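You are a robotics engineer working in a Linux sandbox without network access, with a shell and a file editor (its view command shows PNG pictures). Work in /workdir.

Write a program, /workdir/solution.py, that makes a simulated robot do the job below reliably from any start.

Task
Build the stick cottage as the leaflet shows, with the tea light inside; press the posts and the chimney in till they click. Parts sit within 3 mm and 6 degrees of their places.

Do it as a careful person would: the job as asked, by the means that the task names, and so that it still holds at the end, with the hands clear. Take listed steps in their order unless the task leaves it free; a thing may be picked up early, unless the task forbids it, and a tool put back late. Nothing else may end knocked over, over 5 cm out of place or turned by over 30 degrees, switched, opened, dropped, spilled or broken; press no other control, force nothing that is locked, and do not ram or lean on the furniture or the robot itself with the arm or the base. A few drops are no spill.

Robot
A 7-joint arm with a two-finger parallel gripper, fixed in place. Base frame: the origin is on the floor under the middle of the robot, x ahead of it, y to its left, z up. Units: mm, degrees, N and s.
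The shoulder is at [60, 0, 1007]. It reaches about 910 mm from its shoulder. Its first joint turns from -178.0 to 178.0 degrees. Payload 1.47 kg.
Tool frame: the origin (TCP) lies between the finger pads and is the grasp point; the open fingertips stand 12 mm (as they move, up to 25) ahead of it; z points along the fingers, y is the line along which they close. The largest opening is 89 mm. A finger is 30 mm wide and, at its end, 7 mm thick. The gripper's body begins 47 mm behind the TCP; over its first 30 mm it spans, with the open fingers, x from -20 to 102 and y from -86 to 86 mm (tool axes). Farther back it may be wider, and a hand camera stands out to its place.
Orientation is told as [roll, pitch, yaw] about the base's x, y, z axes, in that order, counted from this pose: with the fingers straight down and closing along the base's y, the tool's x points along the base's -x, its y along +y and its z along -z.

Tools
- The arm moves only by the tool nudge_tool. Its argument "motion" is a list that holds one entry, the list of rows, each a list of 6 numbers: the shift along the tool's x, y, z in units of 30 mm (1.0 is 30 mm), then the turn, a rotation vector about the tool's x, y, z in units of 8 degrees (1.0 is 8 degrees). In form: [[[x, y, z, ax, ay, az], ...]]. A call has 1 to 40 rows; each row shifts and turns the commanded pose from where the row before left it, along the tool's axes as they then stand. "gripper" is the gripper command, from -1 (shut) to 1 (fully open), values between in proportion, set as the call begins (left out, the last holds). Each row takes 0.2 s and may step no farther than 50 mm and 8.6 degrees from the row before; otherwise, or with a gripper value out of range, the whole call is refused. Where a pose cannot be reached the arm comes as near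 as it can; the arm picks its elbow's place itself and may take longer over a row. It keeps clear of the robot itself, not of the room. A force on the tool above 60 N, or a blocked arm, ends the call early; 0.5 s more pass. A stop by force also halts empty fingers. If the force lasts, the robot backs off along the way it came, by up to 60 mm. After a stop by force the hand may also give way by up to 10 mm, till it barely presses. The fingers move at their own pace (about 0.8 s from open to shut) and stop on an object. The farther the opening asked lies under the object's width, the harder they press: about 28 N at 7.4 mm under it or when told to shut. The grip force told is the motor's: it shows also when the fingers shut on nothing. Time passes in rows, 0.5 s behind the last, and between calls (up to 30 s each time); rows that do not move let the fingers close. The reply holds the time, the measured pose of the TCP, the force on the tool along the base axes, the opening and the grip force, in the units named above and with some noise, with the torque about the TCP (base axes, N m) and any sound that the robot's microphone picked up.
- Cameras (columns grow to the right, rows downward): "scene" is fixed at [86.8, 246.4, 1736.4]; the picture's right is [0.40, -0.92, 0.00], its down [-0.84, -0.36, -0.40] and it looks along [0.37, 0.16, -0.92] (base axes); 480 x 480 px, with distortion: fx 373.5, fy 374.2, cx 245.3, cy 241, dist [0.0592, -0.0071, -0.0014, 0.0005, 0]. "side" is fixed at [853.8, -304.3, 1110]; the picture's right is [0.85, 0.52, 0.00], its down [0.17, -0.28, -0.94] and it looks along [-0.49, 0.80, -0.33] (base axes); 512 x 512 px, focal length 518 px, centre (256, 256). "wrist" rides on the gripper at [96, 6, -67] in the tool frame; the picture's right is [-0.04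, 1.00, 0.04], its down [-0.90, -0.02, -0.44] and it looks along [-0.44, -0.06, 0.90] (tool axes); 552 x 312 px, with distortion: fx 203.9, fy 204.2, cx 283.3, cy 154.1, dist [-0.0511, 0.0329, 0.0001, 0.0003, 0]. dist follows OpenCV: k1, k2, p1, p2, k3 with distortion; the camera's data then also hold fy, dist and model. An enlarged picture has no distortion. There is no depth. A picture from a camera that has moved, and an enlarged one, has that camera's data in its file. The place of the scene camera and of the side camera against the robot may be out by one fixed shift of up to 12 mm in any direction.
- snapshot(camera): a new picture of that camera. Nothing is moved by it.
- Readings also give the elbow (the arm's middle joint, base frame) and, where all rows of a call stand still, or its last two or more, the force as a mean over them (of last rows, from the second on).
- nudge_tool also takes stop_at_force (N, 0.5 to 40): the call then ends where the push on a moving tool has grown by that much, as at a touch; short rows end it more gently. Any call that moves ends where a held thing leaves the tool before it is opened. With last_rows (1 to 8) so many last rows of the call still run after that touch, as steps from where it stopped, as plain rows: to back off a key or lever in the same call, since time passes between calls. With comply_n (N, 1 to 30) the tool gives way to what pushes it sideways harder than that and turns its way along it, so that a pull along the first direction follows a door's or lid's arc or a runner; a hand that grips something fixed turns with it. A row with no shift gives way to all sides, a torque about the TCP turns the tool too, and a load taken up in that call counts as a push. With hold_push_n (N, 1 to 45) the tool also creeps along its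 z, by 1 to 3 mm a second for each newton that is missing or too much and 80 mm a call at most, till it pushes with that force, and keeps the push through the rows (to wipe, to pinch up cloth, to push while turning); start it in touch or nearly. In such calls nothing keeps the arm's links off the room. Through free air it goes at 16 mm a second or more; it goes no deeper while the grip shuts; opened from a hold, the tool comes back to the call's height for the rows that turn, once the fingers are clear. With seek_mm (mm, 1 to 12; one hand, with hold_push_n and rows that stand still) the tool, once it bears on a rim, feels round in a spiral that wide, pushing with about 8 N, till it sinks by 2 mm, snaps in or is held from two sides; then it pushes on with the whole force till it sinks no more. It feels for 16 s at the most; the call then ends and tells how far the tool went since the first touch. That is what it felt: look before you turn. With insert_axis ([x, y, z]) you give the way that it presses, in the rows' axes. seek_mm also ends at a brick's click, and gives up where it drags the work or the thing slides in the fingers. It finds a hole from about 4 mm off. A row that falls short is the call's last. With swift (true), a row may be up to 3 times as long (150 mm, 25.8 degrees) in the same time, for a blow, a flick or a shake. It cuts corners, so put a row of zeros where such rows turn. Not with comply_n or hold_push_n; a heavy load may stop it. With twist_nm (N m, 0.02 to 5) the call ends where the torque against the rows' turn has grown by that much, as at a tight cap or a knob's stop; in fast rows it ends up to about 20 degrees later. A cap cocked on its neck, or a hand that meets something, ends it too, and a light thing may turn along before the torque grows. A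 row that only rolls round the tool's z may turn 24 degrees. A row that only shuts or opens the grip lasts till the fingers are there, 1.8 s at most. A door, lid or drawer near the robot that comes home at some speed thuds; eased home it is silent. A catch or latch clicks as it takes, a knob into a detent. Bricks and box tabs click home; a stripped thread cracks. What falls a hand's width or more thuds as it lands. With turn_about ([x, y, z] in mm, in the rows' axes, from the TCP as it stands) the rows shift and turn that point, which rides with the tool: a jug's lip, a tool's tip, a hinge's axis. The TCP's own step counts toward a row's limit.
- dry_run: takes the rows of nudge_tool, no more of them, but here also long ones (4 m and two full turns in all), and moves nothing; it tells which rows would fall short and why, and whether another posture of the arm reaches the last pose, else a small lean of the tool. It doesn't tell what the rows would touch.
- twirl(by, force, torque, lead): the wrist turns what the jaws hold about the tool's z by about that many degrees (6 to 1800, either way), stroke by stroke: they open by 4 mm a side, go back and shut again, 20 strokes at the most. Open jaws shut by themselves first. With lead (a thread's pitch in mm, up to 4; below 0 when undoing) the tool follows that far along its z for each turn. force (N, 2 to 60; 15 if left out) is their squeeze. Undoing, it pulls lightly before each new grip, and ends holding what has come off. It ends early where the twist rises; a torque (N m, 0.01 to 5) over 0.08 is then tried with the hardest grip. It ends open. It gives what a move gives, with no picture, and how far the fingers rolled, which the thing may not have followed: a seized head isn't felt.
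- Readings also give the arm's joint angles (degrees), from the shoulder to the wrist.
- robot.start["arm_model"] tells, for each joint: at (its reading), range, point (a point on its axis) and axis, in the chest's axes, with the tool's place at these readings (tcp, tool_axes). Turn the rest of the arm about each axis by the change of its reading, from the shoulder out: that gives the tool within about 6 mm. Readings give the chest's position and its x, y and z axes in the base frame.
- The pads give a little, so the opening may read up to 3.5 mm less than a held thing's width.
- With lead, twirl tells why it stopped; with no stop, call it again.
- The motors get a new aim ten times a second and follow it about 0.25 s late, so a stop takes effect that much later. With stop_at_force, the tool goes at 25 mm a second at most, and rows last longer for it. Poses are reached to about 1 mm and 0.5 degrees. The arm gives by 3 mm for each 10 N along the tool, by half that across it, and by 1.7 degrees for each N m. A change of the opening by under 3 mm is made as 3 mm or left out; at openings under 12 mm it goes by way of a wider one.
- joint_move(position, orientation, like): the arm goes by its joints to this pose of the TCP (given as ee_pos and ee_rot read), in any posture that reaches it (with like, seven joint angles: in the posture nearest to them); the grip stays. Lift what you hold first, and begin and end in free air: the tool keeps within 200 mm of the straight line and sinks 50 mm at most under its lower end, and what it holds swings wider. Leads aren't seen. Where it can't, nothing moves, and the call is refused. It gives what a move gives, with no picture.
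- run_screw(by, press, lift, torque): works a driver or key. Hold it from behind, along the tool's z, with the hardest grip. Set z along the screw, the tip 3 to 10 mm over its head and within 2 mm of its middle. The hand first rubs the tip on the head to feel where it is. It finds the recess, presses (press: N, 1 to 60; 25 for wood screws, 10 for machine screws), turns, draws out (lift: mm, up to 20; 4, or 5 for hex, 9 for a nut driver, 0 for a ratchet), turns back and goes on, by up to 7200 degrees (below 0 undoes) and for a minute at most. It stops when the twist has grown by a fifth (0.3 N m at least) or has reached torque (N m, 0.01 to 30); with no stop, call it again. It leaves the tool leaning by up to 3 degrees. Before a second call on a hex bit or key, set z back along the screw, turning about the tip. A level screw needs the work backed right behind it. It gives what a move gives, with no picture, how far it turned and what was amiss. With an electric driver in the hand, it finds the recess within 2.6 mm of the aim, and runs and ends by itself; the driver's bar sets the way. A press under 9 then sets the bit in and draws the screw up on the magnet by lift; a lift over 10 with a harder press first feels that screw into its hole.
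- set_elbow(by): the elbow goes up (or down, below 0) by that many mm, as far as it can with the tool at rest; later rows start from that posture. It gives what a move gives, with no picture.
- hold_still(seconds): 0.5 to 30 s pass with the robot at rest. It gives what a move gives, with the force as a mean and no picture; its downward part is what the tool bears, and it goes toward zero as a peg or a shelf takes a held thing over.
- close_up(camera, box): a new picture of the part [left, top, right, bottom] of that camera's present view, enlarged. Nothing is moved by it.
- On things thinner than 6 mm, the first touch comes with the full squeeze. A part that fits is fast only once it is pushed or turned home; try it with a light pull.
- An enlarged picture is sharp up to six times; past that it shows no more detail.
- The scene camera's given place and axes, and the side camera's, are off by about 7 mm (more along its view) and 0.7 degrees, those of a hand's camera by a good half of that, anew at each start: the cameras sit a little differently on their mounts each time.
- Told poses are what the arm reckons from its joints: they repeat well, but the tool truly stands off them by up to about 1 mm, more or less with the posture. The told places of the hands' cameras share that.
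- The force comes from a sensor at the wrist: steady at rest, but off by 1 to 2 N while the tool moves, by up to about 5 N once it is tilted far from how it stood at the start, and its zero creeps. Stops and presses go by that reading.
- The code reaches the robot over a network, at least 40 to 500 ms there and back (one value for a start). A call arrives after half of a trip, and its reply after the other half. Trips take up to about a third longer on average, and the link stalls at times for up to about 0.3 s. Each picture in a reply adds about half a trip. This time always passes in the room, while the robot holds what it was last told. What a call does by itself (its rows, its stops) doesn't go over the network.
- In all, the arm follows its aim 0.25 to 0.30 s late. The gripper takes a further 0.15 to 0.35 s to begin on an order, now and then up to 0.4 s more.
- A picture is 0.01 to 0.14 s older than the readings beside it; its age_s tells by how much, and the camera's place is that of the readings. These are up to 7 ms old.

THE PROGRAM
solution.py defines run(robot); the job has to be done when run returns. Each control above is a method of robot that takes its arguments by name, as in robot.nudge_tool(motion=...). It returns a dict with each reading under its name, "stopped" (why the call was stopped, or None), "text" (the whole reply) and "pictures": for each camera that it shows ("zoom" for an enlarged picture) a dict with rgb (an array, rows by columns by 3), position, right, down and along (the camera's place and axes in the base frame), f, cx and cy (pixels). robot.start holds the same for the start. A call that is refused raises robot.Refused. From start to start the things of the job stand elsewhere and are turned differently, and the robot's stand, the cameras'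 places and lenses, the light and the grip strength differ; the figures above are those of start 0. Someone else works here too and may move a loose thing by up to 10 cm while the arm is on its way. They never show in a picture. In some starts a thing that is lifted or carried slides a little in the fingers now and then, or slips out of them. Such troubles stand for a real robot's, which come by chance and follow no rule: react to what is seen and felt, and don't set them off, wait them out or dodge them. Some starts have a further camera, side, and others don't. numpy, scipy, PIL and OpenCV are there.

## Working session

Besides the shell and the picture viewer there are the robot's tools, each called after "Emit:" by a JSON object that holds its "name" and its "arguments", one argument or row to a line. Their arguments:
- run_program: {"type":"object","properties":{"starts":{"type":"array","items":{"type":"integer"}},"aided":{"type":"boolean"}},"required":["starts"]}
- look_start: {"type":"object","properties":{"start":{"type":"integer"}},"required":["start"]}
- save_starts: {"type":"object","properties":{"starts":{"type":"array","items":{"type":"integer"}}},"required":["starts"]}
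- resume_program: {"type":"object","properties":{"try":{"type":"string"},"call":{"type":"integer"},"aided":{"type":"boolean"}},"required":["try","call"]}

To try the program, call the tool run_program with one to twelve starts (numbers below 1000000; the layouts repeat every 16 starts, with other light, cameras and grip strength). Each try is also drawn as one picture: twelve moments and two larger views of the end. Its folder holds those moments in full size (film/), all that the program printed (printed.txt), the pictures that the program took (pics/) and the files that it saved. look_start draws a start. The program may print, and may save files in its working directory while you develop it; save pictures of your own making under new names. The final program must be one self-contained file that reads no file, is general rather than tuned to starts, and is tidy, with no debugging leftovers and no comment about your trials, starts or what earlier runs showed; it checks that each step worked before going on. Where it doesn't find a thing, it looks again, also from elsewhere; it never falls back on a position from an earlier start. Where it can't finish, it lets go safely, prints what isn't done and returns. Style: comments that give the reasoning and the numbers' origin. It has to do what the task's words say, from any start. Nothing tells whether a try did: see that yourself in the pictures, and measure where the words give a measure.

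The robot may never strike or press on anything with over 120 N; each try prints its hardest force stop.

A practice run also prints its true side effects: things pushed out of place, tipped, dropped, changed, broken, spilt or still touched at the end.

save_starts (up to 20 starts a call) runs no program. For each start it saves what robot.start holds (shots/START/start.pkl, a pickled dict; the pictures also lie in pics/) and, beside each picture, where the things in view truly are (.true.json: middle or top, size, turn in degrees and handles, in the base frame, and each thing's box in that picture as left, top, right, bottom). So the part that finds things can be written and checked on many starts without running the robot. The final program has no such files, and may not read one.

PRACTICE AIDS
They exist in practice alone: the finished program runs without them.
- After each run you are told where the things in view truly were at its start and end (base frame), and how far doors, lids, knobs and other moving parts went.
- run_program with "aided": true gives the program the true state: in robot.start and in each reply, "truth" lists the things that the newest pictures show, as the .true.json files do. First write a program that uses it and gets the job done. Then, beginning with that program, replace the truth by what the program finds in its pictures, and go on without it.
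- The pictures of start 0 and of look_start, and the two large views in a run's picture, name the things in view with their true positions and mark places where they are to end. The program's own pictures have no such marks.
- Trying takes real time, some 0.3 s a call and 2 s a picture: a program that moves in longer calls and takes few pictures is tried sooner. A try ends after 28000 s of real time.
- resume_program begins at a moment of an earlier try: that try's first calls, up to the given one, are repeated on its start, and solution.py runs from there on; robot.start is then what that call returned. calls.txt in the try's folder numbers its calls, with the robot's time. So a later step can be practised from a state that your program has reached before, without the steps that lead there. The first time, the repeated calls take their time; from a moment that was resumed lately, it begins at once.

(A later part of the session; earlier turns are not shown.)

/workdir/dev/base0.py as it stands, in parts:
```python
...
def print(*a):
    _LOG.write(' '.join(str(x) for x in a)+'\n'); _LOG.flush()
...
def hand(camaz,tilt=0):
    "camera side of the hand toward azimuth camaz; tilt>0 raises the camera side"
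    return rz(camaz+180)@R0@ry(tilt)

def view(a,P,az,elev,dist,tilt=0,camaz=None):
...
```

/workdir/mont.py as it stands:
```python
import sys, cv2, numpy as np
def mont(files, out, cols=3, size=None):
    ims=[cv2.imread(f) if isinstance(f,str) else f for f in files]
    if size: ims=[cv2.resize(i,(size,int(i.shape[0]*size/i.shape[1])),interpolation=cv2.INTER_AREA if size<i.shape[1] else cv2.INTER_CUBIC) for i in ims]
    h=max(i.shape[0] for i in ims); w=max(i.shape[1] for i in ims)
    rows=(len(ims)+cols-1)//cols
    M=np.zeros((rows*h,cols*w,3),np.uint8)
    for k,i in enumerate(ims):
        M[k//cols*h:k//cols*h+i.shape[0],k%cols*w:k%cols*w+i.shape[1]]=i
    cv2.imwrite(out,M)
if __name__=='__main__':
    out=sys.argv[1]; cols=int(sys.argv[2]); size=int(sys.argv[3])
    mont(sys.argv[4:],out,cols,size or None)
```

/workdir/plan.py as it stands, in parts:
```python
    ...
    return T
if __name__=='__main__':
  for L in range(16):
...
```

View /workdir/v/a.png

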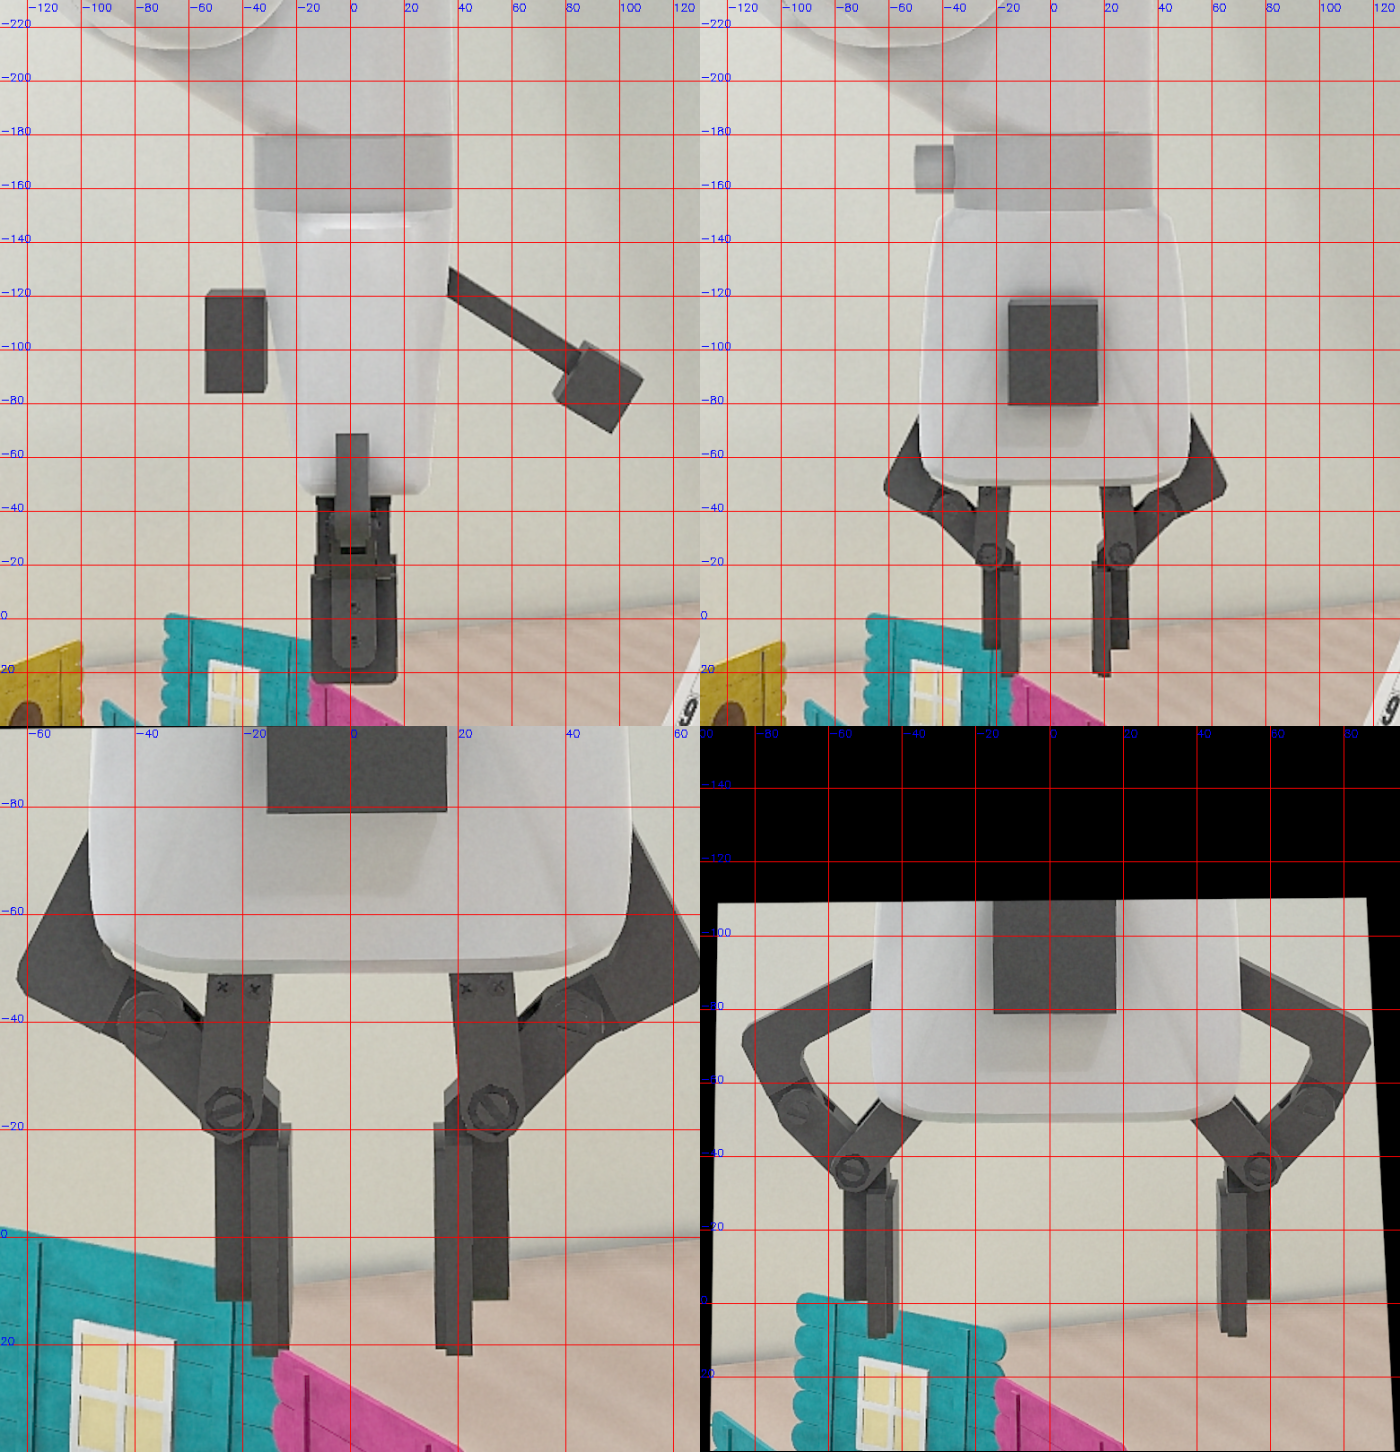

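```bash
mkdir -p /workdir/src; cd /workdir; cat > src/10_geometry.py <<'E'
import itertools
from dataclasses import dataclass, field
from functools import lru_cache

import cv2
import numpy as np
from scipy.optimize import least_squares
from scipy.spatial import ConvexHull, cKDTree
from scipy.spatial.transform import Rotation

# ----------------------------------------------------------------------------
# Geometry. Poses are 4 x 4 matrices; lengths are in mm, angles in degrees.
# ----------------------------------------------------------------------------

EX, EY, UP = np.eye(3)
inv, norm = np.linalg.inv, np.linalg.norm


def unit(v):
    v = np.asarray(v, float)
    return v / np.maximum(norm(v, axis=-1, keepdims=True), 1e-12)


def pose(position=(0, 0, 0), axes=np.eye(3)):
    T = np.eye(4)
    T[:3, :3], T[:3, 3] = axes, position
    return T


def shift(x, y, z):
    return pose((x, y, z))


def turn(x, y, z):
    """The pure rotation with this rotation vector."""
    return pose(axes=cv2.Rodrigues(np.radians([float(x), y, z]))[0])


def rotvec(T):
    return Rotation.from_matrix(T[:3, :3]).as_rotvec(degrees=True)


def apply(T, points):
    return np.asarray(points, float) @ T[:3, :3].T + T[:3, 3]


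def nudged(T, step):
    """T shifted by step[:3] and turned about its origin by step[3:], both in the outer axes."""
    return pose(T[:3, 3] + step[:3], (turn(*step[3:]) @ T)[:3, :3])


def offset(A, B):
    """The step for which nudged(A, step) is B."""
    return np.r_[B[:3, 3] - A[:3, 3], rotvec(B[:3, :3] @ A[:3, :3].T)]


def gap(A, B):
    """Distance and angle between two poses."""
    step = offset(A, B)
    return norm(step[:3]), norm(step[3:])


def angle(a, b):
    return np.degrees(np.arccos(np.clip(unit(a) @ unit(b), -1, 1)))


def heading(v):
    return np.degrees(np.arctan2(v[1], v[0]))


def raised(T, height):
    return shift(0, 0, height) @ T


def box(x, y, z):
    """A box's corners. Each argument is a (low, high) span or a half size."""
    return np.array(list(itertools.product(*[(-a, a) if np.isscalar(a) else a for a in (x, y, z)])), float)


def lathe(*rings, sides=24):
    """Corners of a round body about z from (radius, height) pairs."""
    a = np.arange(sides) * 2 * np.pi / sides
    return np.vstack([np.c_[r * np.cos(a), r * np.sin(a), np.full(sides, float(z))] for r, z in rings])


def oblong(x, y, z):
    """A level rectangle, anticlockwise, from its half sizes and height."""
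    return np.array([[-x, -y, z], [x, -y, z], [x, y, z], [-x, y, z]], float)


class Shape:
    """A rigid thing: convex solids (colour, corners) and the rims of its dark holes and grooves
    (colour around the hole, corners running anticlockwise as seen from outside)."""

    def __init__(self, solids, rims=(), scale=1.0):
        self.solids = [np.asarray(corners, float) * scale for _, corners in solids]
        self.colours = np.array([colour for colour, _ in solids])
        self.corners = np.vstack(self.solids)
        self.low, self.high = self.corners.min(0), self.corners.max(0)
        self.middle = (self.low + self.high) / 2
        self.radius = norm(self.corners - self.middle, axis=1).max()
        planes, edges, self.triangles = [], [], []
        for colour, corners in zip(self.colours, self.solids):
            hull = ConvexHull(corners)
            faces, face = np.unique(hull.equations.round(4) + 0.0, axis=0, return_inverse=True)
            planes.append(faces)
            self.triangles.extend(corners[hull.simplices])
            for i, k in itertools.product(range(len(face)), range(3)):
                j = hull.neighbors[i, k]
                if i < j and face[i] != face[j]:
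                    a, b = corners[np.delete(hull.simplices[i], k)]
                    edges.append((a, b, faces[face[i], :3], faces[face[j], :3], colour, False))
        for colour, rim in rims:
            rim = rim * scale
            normal = unit(np.cross(rim[1] - rim[0], rim[2] - rim[1]))
            for a, b in zip(rim, np.roll(rim, -1, 0)):
                edges.append((a, b, normal, unit(np.cross(normal, b - a)), colour, True))
        self.planes = np.vstack(planes)
        self.first_plane = np.cumsum([0] + [len(p) for p in planes[:-1]])
        self.edges = [np.array(column) for column in zip(*edges)]
        self._skin = None

    def depth(self, points):
        """How far the points lie outside (negative: inside); a lower bound near corners."""
        heights = points @ self.planes[:, :3].T + self.planes[:, 3]
        return np.maximum.reduceat(heights, self.first_plane, axis=1).min(1)

    def cast(self, eye, rays):
        """Distance to the first hit of each ray (inf for none) and the colour there."""
        rate = rays @ self.planes[:, :3].T
        rate[np.abs(rate) < 1e-9] = 1e-9
        t = -(self.planes[:, :3] @ eye + self.planes[:, 3]) / rate
        enter = np.maximum.reduceat(np.where(rate < 0, t, 0), self.first_plane, axis=1)
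        leave = np.minimum.reduceat(np.where(rate > 0, t, np.inf), self.first_plane, axis=1)
        enter[enter >= leave] = np.inf
        return enter.min(1), self.colours[enter.argmin(1)]

    @property
    def skin(self):
        """Points some 4 mm apart all over the surface, for clearance checks."""
        if self._skin is None:
            points = [self.corners]
            for a, b, c in self.triangles:
                n = int(max(norm(b - a), norm(c - a), norm(c - b)) / 3) + 1
                i, j = np.triu_indices(n + 1)
                points.append(a + np.outer(i / n, b - a) + np.outer(1 - j / n, c - a))
            points = np.vstack(points)
            keep = np.unique(np.floor(points / 4), axis=0, return_index=True)[1]
            self._skin = np.vstack([points[keep], self.corners[ConvexHull(self.corners).vertices]])
        return self._skin


E
cat > src/20_models.py <<'E'
# ----------------------------------------------------------------------------
# The kit and the hand. Sizes were measured on enlarged pictures and hold for a
# baseboard of 190 x 220; the whole kit is scaled by the baseboard that is seen.
# ----------------------------------------------------------------------------

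SOCKETS = [(-60, 88), (60, 88), (-60, -32), (60, -32)]
RECESS = (0, 28)
SLOTS = [(-52, -92), (52, -92)]


def baseboard_shape(scale):
    """Origin: the middle of the top; y runs from the garden path to the back."""
    rims = [oblong(5.3, 5.3, 0) + (*at, 0) for at in SOCKETS] + [oblong(30.6, 2.6, 0) + (*at, 0) for at in SLOTS]
    rims.append(lathe((18.7, 0)) + (*RECESS, 0))
    return Shape([("green", box(95, 110, (-12, 0))), ("wood", box(95, 110, (-16, -12))),
                  ("wood", box(13, (-110, -37), (-1, 0.1)))], [("green", rim) for rim in rims], scale)


def fingertip(opening):
    """How far the fingertips stand ahead of the TCP: they swing on links of 55 mm."""
    return np.sqrt(55 ** 2 - (opening / 2 - 9) ** 2) - 30


def finger_boxes(opening):
    """Pad, its backing, its joint and two steps of the outer link, for both fingers (tool frame)."""
    y, tip = opening / 2, fingertip(opening)
    one = [box(15.5, (y, y + 6.5), (tip - 40, tip)), box(8, (y + 6, y + 13.5), (tip - 45, tip - 8)),
           box(15, (y + 3, y + 17), (tip - 75, tip - 39)), box(9, (y + 13, y + 27), (tip - 75, tip - 44)),
           box(9, (y + 25, y + 51 - y / 5), (min(-75, tip - 105), tip - 54))]
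    return one + [corners * (1, -1, 1) for corners in one]


@lru_cache(maxsize=32)
def finger_shape(opening):
    return Shape([("black", corners) for corners in finger_boxes(opening)])


E
cat > src/30_vision.py <<'E'
# ----------------------------------------------------------------------------
# Pictures, and fitting shapes to the edges in them.
# ----------------------------------------------------------------------------

# Hue (degrees) and saturation spans of the kit's paints, generous for changes of light.
PAINTS = {"green": (85, 160, 0.25, 1.1), "teal": (168, 205, 0.55, 1.1), "pink": (305, 342, 0.45, 1.1),
          "red": (345, 371, 0.55, 1.1), "orange": (13, 34, 0.72, 1.1), "yellow": (39, 62, 0.72, 1.1),
          "wood": (24, 50, 0.26, 0.66), "brown": (5, 36, 0.35, 0.75)}


def ramp(x, zero, one):
    return np.clip((x - zero) / (one - zero), 0, 1)


class View:
    """An enlarged picture (free of distortion) with its camera's place."""

    def __init__(self, picture, correction=np.eye(4), hand=()):
        self.rgb = cv2.GaussianBlur(np.asarray(picture["rgb"], np.float32), (0, 0), 0.7)
        axes = np.array([picture["right"], picture["down"], picture["along"]], float).T
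        self.told = pose(picture["position"], Rotation.from_matrix(axes).as_matrix())
        self.camera = self.told @ correction
        self.f = picture["f"]
        self.centre = np.array([picture["cx"], picture["cy"]]) - 0.5   # told from the first pixel's corner
        self.size = np.array(self.rgb.shape[1::-1])
        self.hand = list(hand)   # (shape, pose) of what rides on the arm and may hide things
        self.masks = {}

    @property
    def eye(self):
        return self.camera[:3, 3]

    def project(self, points):
        local = (points - self.eye) @ self.camera[:3, :3]
        return self.f * local[..., :2] / np.maximum(local[..., 2:], 1) + self.centre

    def rays(self, pixels):
        flat = (np.atleast_2d(pixels) - self.centre) / self.f
        return unit(np.c_[flat, np.ones(len(flat))] @ self.camera[:3, :3].T)

    def on_level(self, pixels, z):
        rays = self.rays(pixels)
        return self.eye + rays * (z - self.eye[2]) / np.minimum(rays[:, 2:], -1e-3)

    def holds(self, pixels, margin=0):
        return np.all((pixels >= margin) & (pixels <= self.size - 1 - margin), axis=-1)

    def mask(self, colour):
        """How much each pixel looks like that paint, from 0 to 1."""
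        if colour not in self.masks:
            hue, sat, value = cv2.split(cv2.cvtColor(self.rgb, cv2.COLOR_RGB2HSV))
            if colour == "black":
                like = ramp(value, 85, 60)
            elif colour == "white":
                like = ramp(sat, 0.12, 0.07) * ramp(value, 60, 80)
            else:
                low, high, pale, deep = PAINTS[colour]
                away = np.abs((hue - (low + high) / 2 + 180) % 360 - 180) - (high - low) / 2
                like = (ramp(away, 3, -3) * ramp(sat, pale - 0.05, pale + 0.05)
                        * ramp(sat, deep + 0.05, deep - 0.05) * ramp(value, 12, 28))
            self.masks[colour] = like.astype(np.float32)
        return self.masks[colour]


def sample(image, pixels):
    """Interpolated values at a 2-D array of pixel positions."""
    return cv2.remap(image, pixels.astype(np.float32), None, cv2.INTER_LINEAR, borderMode=cv2.BORDER_REPLICATE)


def first_hits(things, eye, points):
    """Along the sight lines to the points: distance, colour and index of the first thing met."""
    rays = unit(points - eye)
    nearest, colour, which = np.full(len(rays), np.inf), np.full(len(rays), "", "U8"), np.full(len(rays), -1)
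    for i, (shape, T) in enumerate(things):
        near = np.flatnonzero(norm(np.cross(rays, apply(T, shape.middle) - eye), axis=1) <= shape.radius)
        if len(near):
            t, c = shape.cast(apply(inv(T), eye), rays[near] @ T[:3, :3])
            won = t < nearest[near]
            nearest[near[won]], colour[near[won]], which[near[won]] = t[won], c[won], i
    return nearest, colour, which


@dataclass
class Outline:
    """Points on a shape's edges that show in a view."""
    points: np.ndarray    # in the shape's frame
    normals: np.ndarray   # in the picture, pointing off the material
    colours: np.ndarray
    rims: np.ndarray


def outline(view, shape, T, others=(), spacing=5):
    """Where the shape should show against another colour, and its holes' rims."""
    a, b, n1, n2, colours, rims = shape.edges
    eye = apply(inv(T), view.eye)
    facing1, facing2 = (np.sum(n * unit(eye - a), axis=1) for n in (n1, n2))
    shown = np.flatnonzero(np.where(rims, facing1 > 0.25, facing1 * facing2 < 0))
    lengths = np.minimum(norm(view.project(apply(T, a[shown])) - view.project(apply(T, b[shown])), axis=1), 2000)
    ends = np.cumsum(lengths)
    marks = np.arange(spacing / 2, ends[-1], spacing)
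    k = np.searchsorted(ends, marks)
    e = shown[k]
    local = b[e] + (a[e] - b[e]) * ((ends[k] - marks) / lengths[k])[:, None]
    inside = view.holds(view.project(apply(T, local)), 3)
    local, e = local[inside], e[inside]
    out = unit(np.cross(b[e] - a[e], local - eye))
    out *= np.sign(np.sum(out * np.where(rims[e, None], n2[e], n1[e] + n2[e]), axis=1))[:, None]
    points, out = apply(T, local), out @ T[:3, :3].T
    distance = norm(points - view.eye, axis=1)
    aside = out * (1.5 * distance / view.f)[:, None]   # a pixel and a half
    things = [(shape, T), *others, *view.hand]
    _, within, owner = first_hits(things, view.eye, points - aside / 2)
    reach, beyond, _ = first_hits(things, view.eye, points + aside)
    clear = first_hits(things, view.eye, points + aside / 30)[0] > distance - 0.5
    keep = clear & (owner == 0) & (within == colours[e]) & (rims[e] | (beyond != colours[e])) & (reach > distance - 6)
    normals = unit((out @ view.camera[:3, :3])[:, :2])
    return Outline(local[keep], normals[keep], colours[e][keep], rims[e][keep])


def find_edges(view, line, T, reach):
    """For each outline point the likeliest edge within reach (pixels) across it, and how good it is."""
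    start = view.project(apply(T, line.points))
    steps = np.arange(-np.ceil(reach) - 2, np.ceil(reach) + 2.1, 0.5)
    probes = start[:, None] + steps[:, None] * line.normals[:, None]
    rgb = sample(view.rgb, probes)
    change = np.gradient(rgb, 0.5, axis=1)
    slope = np.where(line.rims[:, None], np.maximum(-change[..., 1], 0) * 1.5, norm(change, axis=2))
    like = np.zeros(slope.shape)
    for colour in set(line.colours):
        rows = line.colours == colour
        like[rows] = sample(view.mask(colour), probes[rows])
    mid, before, after = slope[:, 4:-4], slope[:, 3:-5], slope[:, 5:-3]
    contrast = mid / (rgb[:, 4:-4].max(2) + 30)
    # The paint has to show just inside the edge and, except at a rim, to end there.
    paint = np.maximum(like[:, :-8], like[:, 2:-6]) * (1 - np.where(line.rims, 0, 0.75)[:, None] * like[:, 8:])
    quality = ((mid >= before) & (mid > after)) * ramp(contrast, 0.015, 0.07) * (0.1 + 0.9 * paint)
    best = (quality * (1 + contrast) * (1 - 0.5 * (steps[4:-4] / np.ceil(reach)) ** 2)).argmax(1)
    rows = np.arange(len(best))
    m, lo, hi = mid[rows, best], before[rows, best], after[rows, best]
    along = steps[4:-4][best] + np.clip(0.25 * (hi - lo) / np.maximum(2 * m - lo - hi, 1e-6), -0.25, 0.25)
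    return start + along[:, None] * line.normals, quality[rows, best]


E
cat > dev/lib.py <<'E'
import glob,pickle,sys,os,time
sys.path.insert(0,'/workdir')
from mont import mont
for _f in sorted(glob.glob('/workdir/src/[1-8]*.py')): exec(compile(open(_f).read(),_f,'exec'))
np.set_printoptions(suppress=True,linewidth=200,precision=2)
def draw(view,things,others=(),k=2,im=None,all_edges=False,col=(255,0,0)):
    if im is None: im=cv2.resize(np.clip(view.rgb,0,255).astype(np.uint8)[...,::-1],None,fx=k,fy=k,interpolation=cv2.INTER_CUBIC)
    for i,(sh,T) in enumerate(things):
        o=outline(view,sh,T,list(others)+things[:i]+things[i+1:],spacing=3)
        for p in view.project(apply(T,o.points)):
            q=(p+.5)*k-.5; cv2.circle(im,(int(round(q[0])),int(round(q[1]))),1 if k>1 else 0,col,-1)
    return im
E
cat > dev/cal.py <<'E'
exec(open('/workdir/dev/lib.py').read())
L=pickle.load(open('runs/005_start0/log.pkl','rb'))
V=[View(l['pic'],hand=[(finger_shape(l['w']),pose(l['p'],l['R']))]) for l in L]
sh=baseboard_shape(.952); T0=shift(419.5,492,753.3)@turn(0,0,-37.5)
def run(idx,free):
    x=np.zeros(16); vs=[V[i] for i in idx]; f0=[v.f for v in vs]; c0=[v.centre.copy() for v in vs]
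    sig=np.array([50,50,50,.01,.01,10, 5,5,5,1,1,1, .05,1e-5,1e-3,1e-3]); 
    for k,v in free.items(): sig[k]=v
    def setx(x):
        C=nudged(np.eye(4),x[6:12])
        for v,f,c in zip(vs,f0,c0): v.camera=v.told@C; v.f=f*(1+x[13]); v.centre=c+x[14:16]
        return nudged(T0,x[:6])
    for reach in (8,4,2,1,.6):
        T=setx(x); s=.952*(1+x[12]); sh=baseboard_shape(s); M=[]
        for v in vs:
            o=outline(v,sh,T,spacing=4); px,q=find_edges(v,o,T,max(2,reach*v.f/norm(v.eye-T[:3,3])))
            if reach>3: q=q*~o.rims
            M.append((o,px,q))
        def res(x,parts=False):
            T=setx(x); k=.952*(1+x[12])/s
            r=[np.sum((v.project(apply(T,o.points*k))-px)*o.normals,1)*q*norm(v.eye-T[:3,3])/v.f for v,(o,px,q) in zip(vs,M)]
            return r if parts else np.r_[np.concatenate(r)/.15,x/sig]
        x=least_squares(res,x,loss='cauchy',x_scale=sig).x
    print(idx,'\n',x.round(3).tolist(),'s',.952*(1+x[12]))
    for r,(o,px,q) in zip(res(x,True),M):
        g=q>.5; P=o.points/s
        cats=dict(out=~o.rims&(o.colours=='green'),wood=o.colours=='wood',sock=o.rims&(abs(P[:,0])>40)&(P[:,1]>-60),slotl=o.rims&(P[:,1]<-60)&(abs(abs(P[:,0])-52)<30),slote=o.rims&(P[:,1]<-60)&(abs(abs(P[:,0])-52)>30.5),rec=o.rims&(abs(P[:,0])<20)&(P[:,1]>0))
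        print('   ',len(r),'%.2f'%g.mean(),'mad %.3f'%np.median(abs(r[g])),{k:round(float(np.median(r[g&c])),2) for k,c in cats.items() if (g&c).any()})
    setx(x*0); return x
run([0,1,2,3,4,5,6],{})
run([0,1,2,3,4,5,6],{3:1,4:1,13:.01,14:1,15:1})
x=run([0,1,2,3,4,5,6,13,14,15,16],{3:1,4:1})
pickle.dump(x,open('dev/cal0.pkl','wb'))
E
python3 dev/cal.py
```

```text
[0, 1, 2, 3, 4, 5, 6] 
 [-0.249, -0.117, -0.264, -0.005, 0.055, 0.02, 2.387, 1.158, -0.377, -0.575, -0.047, -0.003, 0.002, 0.0, 0.0, 0.0] s 0.9535986133158422
    362 0.99 mad 0.171 {'out': -0.11, 'wood': 0.11, 'sock': -0.16, 'slotl': -0.16, 'slote': -0.01, 'rec': 0.18}
    357 0.99 mad 0.126 {'out': 0.01, 'wood': -0.02, 'sock': -0.15, 'slotl': -0.24, 'slote': -0.03, 'rec': 0.09}
    362 0.99 mad 0.177 {'out': -0.01, 'wood': -0.0, 'sock': -0.12, 'slotl': -0.16, 'slote': -0.19, 'rec': 0.13}
    377 0.99 mad 0.156 {'out': -0.07, 'wood': -0.02, 'sock': -0.08, 'slotl': -0.18, 'slote': -0.19, 'rec': 0.39}
    416 0.84 mad 0.140 {'out': 0.02, 'wood': -0.0, 'sock': -0.13, 'slotl': -0.13, 'slote': -0.19, 'rec': 0.1}
    356 0.99 mad 0.174 {'out': 0.04, 'wood': 0.03, 'sock': -0.11, 'slotl': -0.14, 'slote': -0.14, 'rec': 0.13}
    363 0.99 mad 0.173 {'out': -0.01, 'wood': 0.1, 'sock': -0.09, 'slotl': -0.15, 'slote': -0.09, 'rec': 0.11}
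[0, 1, 2, 3, 4, 5, 6] 
 [-0.245, -0.114, -0.586, -0.025, 0.067, 0.027, 2.609, 0.96, -0.297, -0.615, -0.004, -0.017, -0.002, 0.005, 0.412, 0.071] s 0.9501158918733845
    365 0.99 mad 0.140 {'out': -0.04, 'wood': 0.03, 'sock': -0.12, 'slotl': -0.15, 'slote': -0.03, 'rec': 0.12}
    358 0.99 mad 0.137 {'out': 0.01, 'wood': -0.02, 'sock': -0.15, 'slotl': -0.21, 'slote': -0.02, 'rec': 0.09}
    363 0.99 mad 0.170 {'out': -0.0, 'wood': -0.02, 'sock': -0.14, 'slotl': -0.15, 'slote': -0.21, 'rec': 0.13}
    378 0.99 mad 0.147 {'out': -0.05, 'wood': -0.01, 'sock': -0.09, 'slotl': -0.19, 'slote': -0.27, 'rec': 0.42}
    416 0.84 mad 0.155 {'out': 0.02, 'wood': 0.04, 'sock': -0.15, 'slotl': -0.15, 'slote': -0.15, 'rec': 0.1}
    355 0.99 mad 0.179 {'out': 0.05, 'wood': 0.05, 'sock': -0.07, 'slotl': -0.2, 'slote': 0.01, 'rec': 0.11}
    363 0.99 mad 0.163 {'out': -0.0, 'wood': 0.07, 'sock': -0.04, 'slotl': -0.12, 'slote': -0.09, 'rec': 0.07}
[0, 1, 2, 3, 4, 5, 6, 13, 14, 15, 16] 
 [-0.203, -0.121, -0.208, -0.02, 0.082, 0.025, 2.114, 1.384, -0.024, -0.536, 0.012, 0.005, 0.0, -0.0, -0.0, 0.0] s 0.9520944111661217
    363 0.99 mad 0.179 {'out': -0.1, 'wood': 0.15, 'sock': -0.14, 'slotl': -0.17, 'slote': -0.1, 'rec': 0.2}
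    358 0.99 mad 0.109 {'out': 0.03, 'wood': -0.0, 'sock': -0.12, 'slotl': -0.21, 'slote': -0.03, 'rec': 0.1}
    362 0.99 mad 0.192 {'out': -0.02, 'wood': -0.01, 'sock': -0.12, 'slotl': -0.15, 'slote': -0.24, 'rec': 0.14}
    378 0.99 mad 0.163 {'out': -0.03, 'wood': -0.03, 'sock': -0.05, 'slotl': -0.19, 'slote': -0.24, 'rec': 0.42}
    417 0.84 mad 0.177 {'out': 0.05, 'wood': 0.01, 'sock': -0.18, 'slotl': -0.21, 'slote': -0.27, 'rec': 0.1}
    359 0.99 mad 0.175 {'out': 0.06, 'wood': -0.04, 'sock': -0.04, 'slotl': -0.17, 'slote': -0.05, 'rec': 0.08}
    363 0.99 mad 0.165 {'out': 0.01, 'wood': 0.05, 'sock': -0.07, 'slotl': -0.16, 'slote': -0.09, 'rec': 0.14}
    110 1.00 mad 0.045 {'sock': -0.03}
    410 0.99 mad 0.031 {'out': -0.01, 'slotl': -0.02, 'slote': -0.09}
    153 1.00 mad 0.257 {'rec': 0.26}
    94 1.00 mad 0.104 {'out': -0.14, 'sock': -0.05}
```

```bash
cd /workdir; python3 - <<'E'
s=open('src/20_models.py').read()
s=s.replace("lathe((18.7, 0))","lathe((19, 0))")
s=s.replace('''def fingertip(''','''def post_shape(scale):
    """Origin: the shoulder above the tenon. A groove runs up each side and opens out at the top."""
    solids = [("wood", box(8, 8, (0, 79))),
              ("wood", np.vstack([oblong(3.2, 3.2, -10), box(5, 5, (-7, 0))])),
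              ("wood", lathe((2, 79), (2, 89), (1, 94), sides=10))]
    prong = np.vstack([box((1.6, 8), (1.6, 8), (79, 79)), box((4, 8), (4, 8), (85, 85))])
    groove = np.array([[8, -1.6, 2], [8, 1.6, 2], [8, 1.6, 77], [8, -1.6, 77]])
    quarters = [turn(0, 0, a) for a in (0, 90, 180, 270)]
    return Shape(solids + [("wood", apply(Q, prong)) for Q in quarters],
                 [("wood", apply(Q, groove)) for Q in quarters], scale)


def slab(profile, thickness):
    """An (x, z) profile given a thickness along y."""
    return np.array([(x, y, z) for x, z in profile for y in (-thickness / 2, thickness / 2)], float)


def arc(x, z, radius, start, points=7):
    return [(x + radius * np.cos(a), z + radius * np.sin(a)) for a in np.radians(np.linspace(0, 180, points) + start)]


def panel_shape(colour, scale):
    """Origin: the middle of the lower edge. Six round-ended sticks and two battens; both faces are alike."""
    pitch = 79 / 6
    solids = [(colour, slab(arc(50.2, z, pitch / 2, -90) + arc(-50.2, z, pitch / 2, 90), 2.4))
              for z in (np.arange(6) + 0.5) * pitch]
    solids += [(colour, box((x - 3, x + 3), 2.6, (2, 77))) for x in (-38, 38)]
    if colour == "yellow":
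        solids.append(("brown", slab([(-15, 0), (15, 0)] + arc(0, 42, 15, 0), 6)))
    if colour == "teal":
        solids.append(("white", box(19, 2.4, (24, 60))))
    return Shape(solids, scale=scale)


def roof_shape(scale):
    """Origin: the middle of the underside; the ridge runs along y."""
    slope = [(73, 5), (74.2, 7), (7, 53.5), (5.8, 51.5)]
    solids = [("wood", box(77.2, 70, (0, 3))), ("yellow", slab([(-72, 3), (72, 3), (0, 55)], 110)),
              ("red", slab(slope, 116)), ("red", slab(slope, 116) * (-1, 1, 1)), ("brown", box(7, 55, (53, 71)))]
    rims = [("wood", lathe((3.5, 3), sides=12) + (x, y, 0)) for x in (-60, 60) for y in (-60, 60)]
    return Shape(solids, rims + [("brown", lathe((3.3, 71), sides=12))], scale)


def chimney_shape(scale):
    """Origin: the shoulder above the peg."""
    return Shape([("orange", lathe((8, 0), (8, 21))), ("orange", lathe((9.7, 20), (9.7, 24))),
                  ("wood", lathe((1.5, -10), (3, -7), (3, 0), sides=12))], scale=scale)


def light_shape(scale):
    """Origin: the middle of the underside."""
    return Shape([("white", lathe((17, 0), (18, 1), (18, 19), (17, 20))),
                  ("yellow", lathe((2, 20), (4, 26), (0.7, 37), sides=12))], scale=scale)


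def fence_shape(scale):
    """Origin: the middle of the lower edge. Four pickets on a bevelled foot, and a rail."""
    solids = [("white", np.vstack([oblong(28.5, 1, 0), box(30, 2, (3, 14))])), ("white", box(30, 2, (29, 33)))]
    solids += [("white", slab([(x - 5, 14), (x + 5, 14)] + arc(x, 42, 5, 0), 2.4)) for x in (-24, -8, 8, 24)]
    return Shape(solids, scale=scale)


def fingertip(''')
open('src/20_models.py','w').write(s)
open('src/30_vision.py','a').write('''def fit(shape, T, views, others=(), slack=(5, 5, 5, 5, 5, 5), reaches=(4, 2, 1, 0.6), prior=None):
    """Move the shape until its outline lies on the edges in all views.

    slack is how far the pose may be expected to lie from the prior (the first guess by
    default) and reaches are the search distances in mm, round by round. Gives the pose and
    the share of the outline that has a fitting edge within 0.4 mm or a pixel."""
    prior = T if prior is None else prior
    stiffness = np.diag(1 / np.square(slack, dtype=float))
    share = 0.0
    for reach in reaches:
        seen = []
        for view in views:
            grain = norm(view.eye - apply(T, shape.middle)) / view.f   # mm per pixel
            line = outline(view, shape, T, others, spacing=max(3, shape.radius / grain / 35))
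            if len(line.points) > 5:
                seen.append((view, line, grain, *find_edges(view, line, T, max(2.5, reach / grain))))
        if not seen:
            return T, 0.0
        for softness in (0.6, 0.4, 0.25, 0.25):
            normal, push = stiffness.copy(), -stiffness @ offset(prior, T)
            good = total = 0
            for view, line, grain, found, quality in seen:
                points = apply(T, line.points)
                pixels = view.project(points)
                miss = np.sum((found - pixels) * line.normals, axis=1) * grain
                depth = (points - view.eye) @ view.camera[:3, 2]
                pull = np.c_[line.normals * view.f, -np.sum(line.normals * (pixels - view.centre), axis=1)]
                pull = pull * (grain / depth)[:, None] @ view.camera[:3, :3].T
                J = np.c_[pull, np.radians(np.cross(points - T[:3, 3], pull))]
                # Neighbouring points err alike, so each counts as if it were good to 0.7 mm only.
                weight = quality / (1 + (miss / max(softness * reach, 0.5 * grain)) ** 2) ** 2 / 0.7 ** 2
                normal += J.T @ (J * weight[:, None])
                push += J.T @ (weight * miss)
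                good += np.sum(np.minimum(2 * quality, 1) * (np.abs(miss) < max(0.4, grain)))
                total += len(miss)
            T, share = nudged(T, np.linalg.solve(normal, push)), good / (total + 15)
    return T, share


''')
E
cat > dev/dims.py <<'E'
exec(open('/workdir/dev/lib.py').read())
L=pickle.load(open('runs/005_start0/log.pkl','rb')); x=pickle.load(open('dev/cal0.pkl','rb')); C=nudged(np.eye(4),x[6:12]); s=.9521
V=[View(l['pic'],C,hand=[(finger_shape(l['w']),pose(l['p'],l['R']))]) for l in L]
B=nudged(shift(419.5,492,753.3)@turn(0,0,-37.5),x[:6]); Z=B[2,3]-16*s
def rect(v,T,ax,ay,lev,xr,yr,step,px=600,s=s):
    sc=px/max(xr[1]-xr[0],yr[1]-yr[0]); U,W=np.meshgrid(np.arange(*xr,1/sc),np.arange(yr[1],yr[0],-1/sc))
    P=np.full(U.shape+(3,),float(lev)); P[...,ax]=U; P[...,ay]=W
    im=(255*(np.clip(sample(v.rgb,v.project(apply(T,P*s))),0,255)/255)**.8).astype(np.uint8)[...,::-1].copy(); g=im.copy()
    for u in np.arange(np.ceil(xr[0]/step)*step,xr[1],step): X=int(round((u-xr[0])*sc)); cv2.line(g,(X,0),(X,3000),(255,0,0)); cv2.putText(im,'%g'%u,(X+1,10),0,.33,(0,0,0));cv2.putText(g,'%g'%u,(X+1,10),0,.33,(0,0,0))
    for u in np.arange(np.ceil(yr[0]/step)*step,yr[1],step): X=int(round((yr[1]-u)*sc)); cv2.line(g,(0,X),(3000,X),(255,0,0)); cv2.putText(im,'%g'%u,(0,X-1),0,.33,(0,0,0));cv2.putText(g,'%g'%u,(0,X-1),0,.33,(0,0,0))
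    return cv2.addWeighted(im,.65,g,.35,0)
def F(sh,T,idx,slack=(3,3,.05,.2,.2,3),**k):
    T,q=fit(sh,T,[V[i] for i in idx],slack=slack,reaches=(2,1.5,1,.6),**k); print(idx,T[:3,3].round(2),rotvec(T).round(2),'%.2f'%q); return T
post=F(post_shape(s),shift(221,482,Z+12*s)@turn(0,0,-129),[17,18,19,20],(1,1,.05,1,1,2))
post2=F(post_shape(s),shift(57,605,Z+10*s)@turn(0,0,143),[21,22,23,24,26])
door=F(panel_shape('yellow',s),shift(140,664,Z)@turn(0,0,-88),[25,26,27],(3,3,.05,1,1,3))
win=F(panel_shape('teal',s),shift(257,592,Z)@turn(0,0,-38),[29,26],(3,3,.05,1,1,3))
roof=F(roof_shape(s),shift(586,391,Z)@turn(0,0,56),[30,31,32,33])
fen=F(fence_shape(s),shift(695,295,Z)@turn(0,0,137),[34,35,32])
if __name__=='__main__':
  mont([rect(V[17],post,0,1,85,(-12,12),(-12,12),2,500),rect(V[24],post2,0,2,8,(-14,14),(72,100),2,500),rect(V[24],post2,0,2,0,(-14,14),(72,100),2,500),rect(V[23],post2,0,2,5,(-14,14),(-16,12),2,500),
      rect(V[25],door,0,2,-1.2,(-5,65),(-5,85),5,500),rect(V[29],win,0,2,2,(-5,65),(-5,85),5,500),rect(V[34],fen,0,2,-2,(-35,35),(-8,55),5,500),rect(V[35],fen,0,1,33,(-35,-5),(-15,15),2,500),rect(V[26],door,0,1,79,(-10,10),(-10,10),1,500)],'v/a.png',3)
  mont([rect(V[32],roof,0,2,55,(-85,85),(-20,80),10,800),rect(V[32],roof,0,1,3,(-85,85),(0,100),10,800),rect(V[33],roof,1,2,7,(-85,85),(-20,80),10,800),rect(V[30],roof,1,0,71,(-70,70),(-40,40),10,800)],'v/b.png',2)
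E
python3 dev/dims.py
```

```text
[17, 18, 19, 20] [220.73 482.46 749.28] [   0.1    -0.29 -129.48] 0.70
[21, 22, 23, 24, 26] [ 56.35 604.85 747.38] [ -0.06   0.03 144.57] 0.83
[25, 26, 27] [140.07 663.9  737.85] [  0.09  -0.47 -88.29] 0.59
[29, 26] [256.63 592.61 737.86] [  0.18  -0.26 -37.45] 0.46
[30, 31, 32, 33] [585.94 391.77 737.85] [-0.05  0.06 55.85] 0.47
[34, 35, 32] [694.62 295.6  737.86] [  0.02   0.07 137.37] 0.59
```

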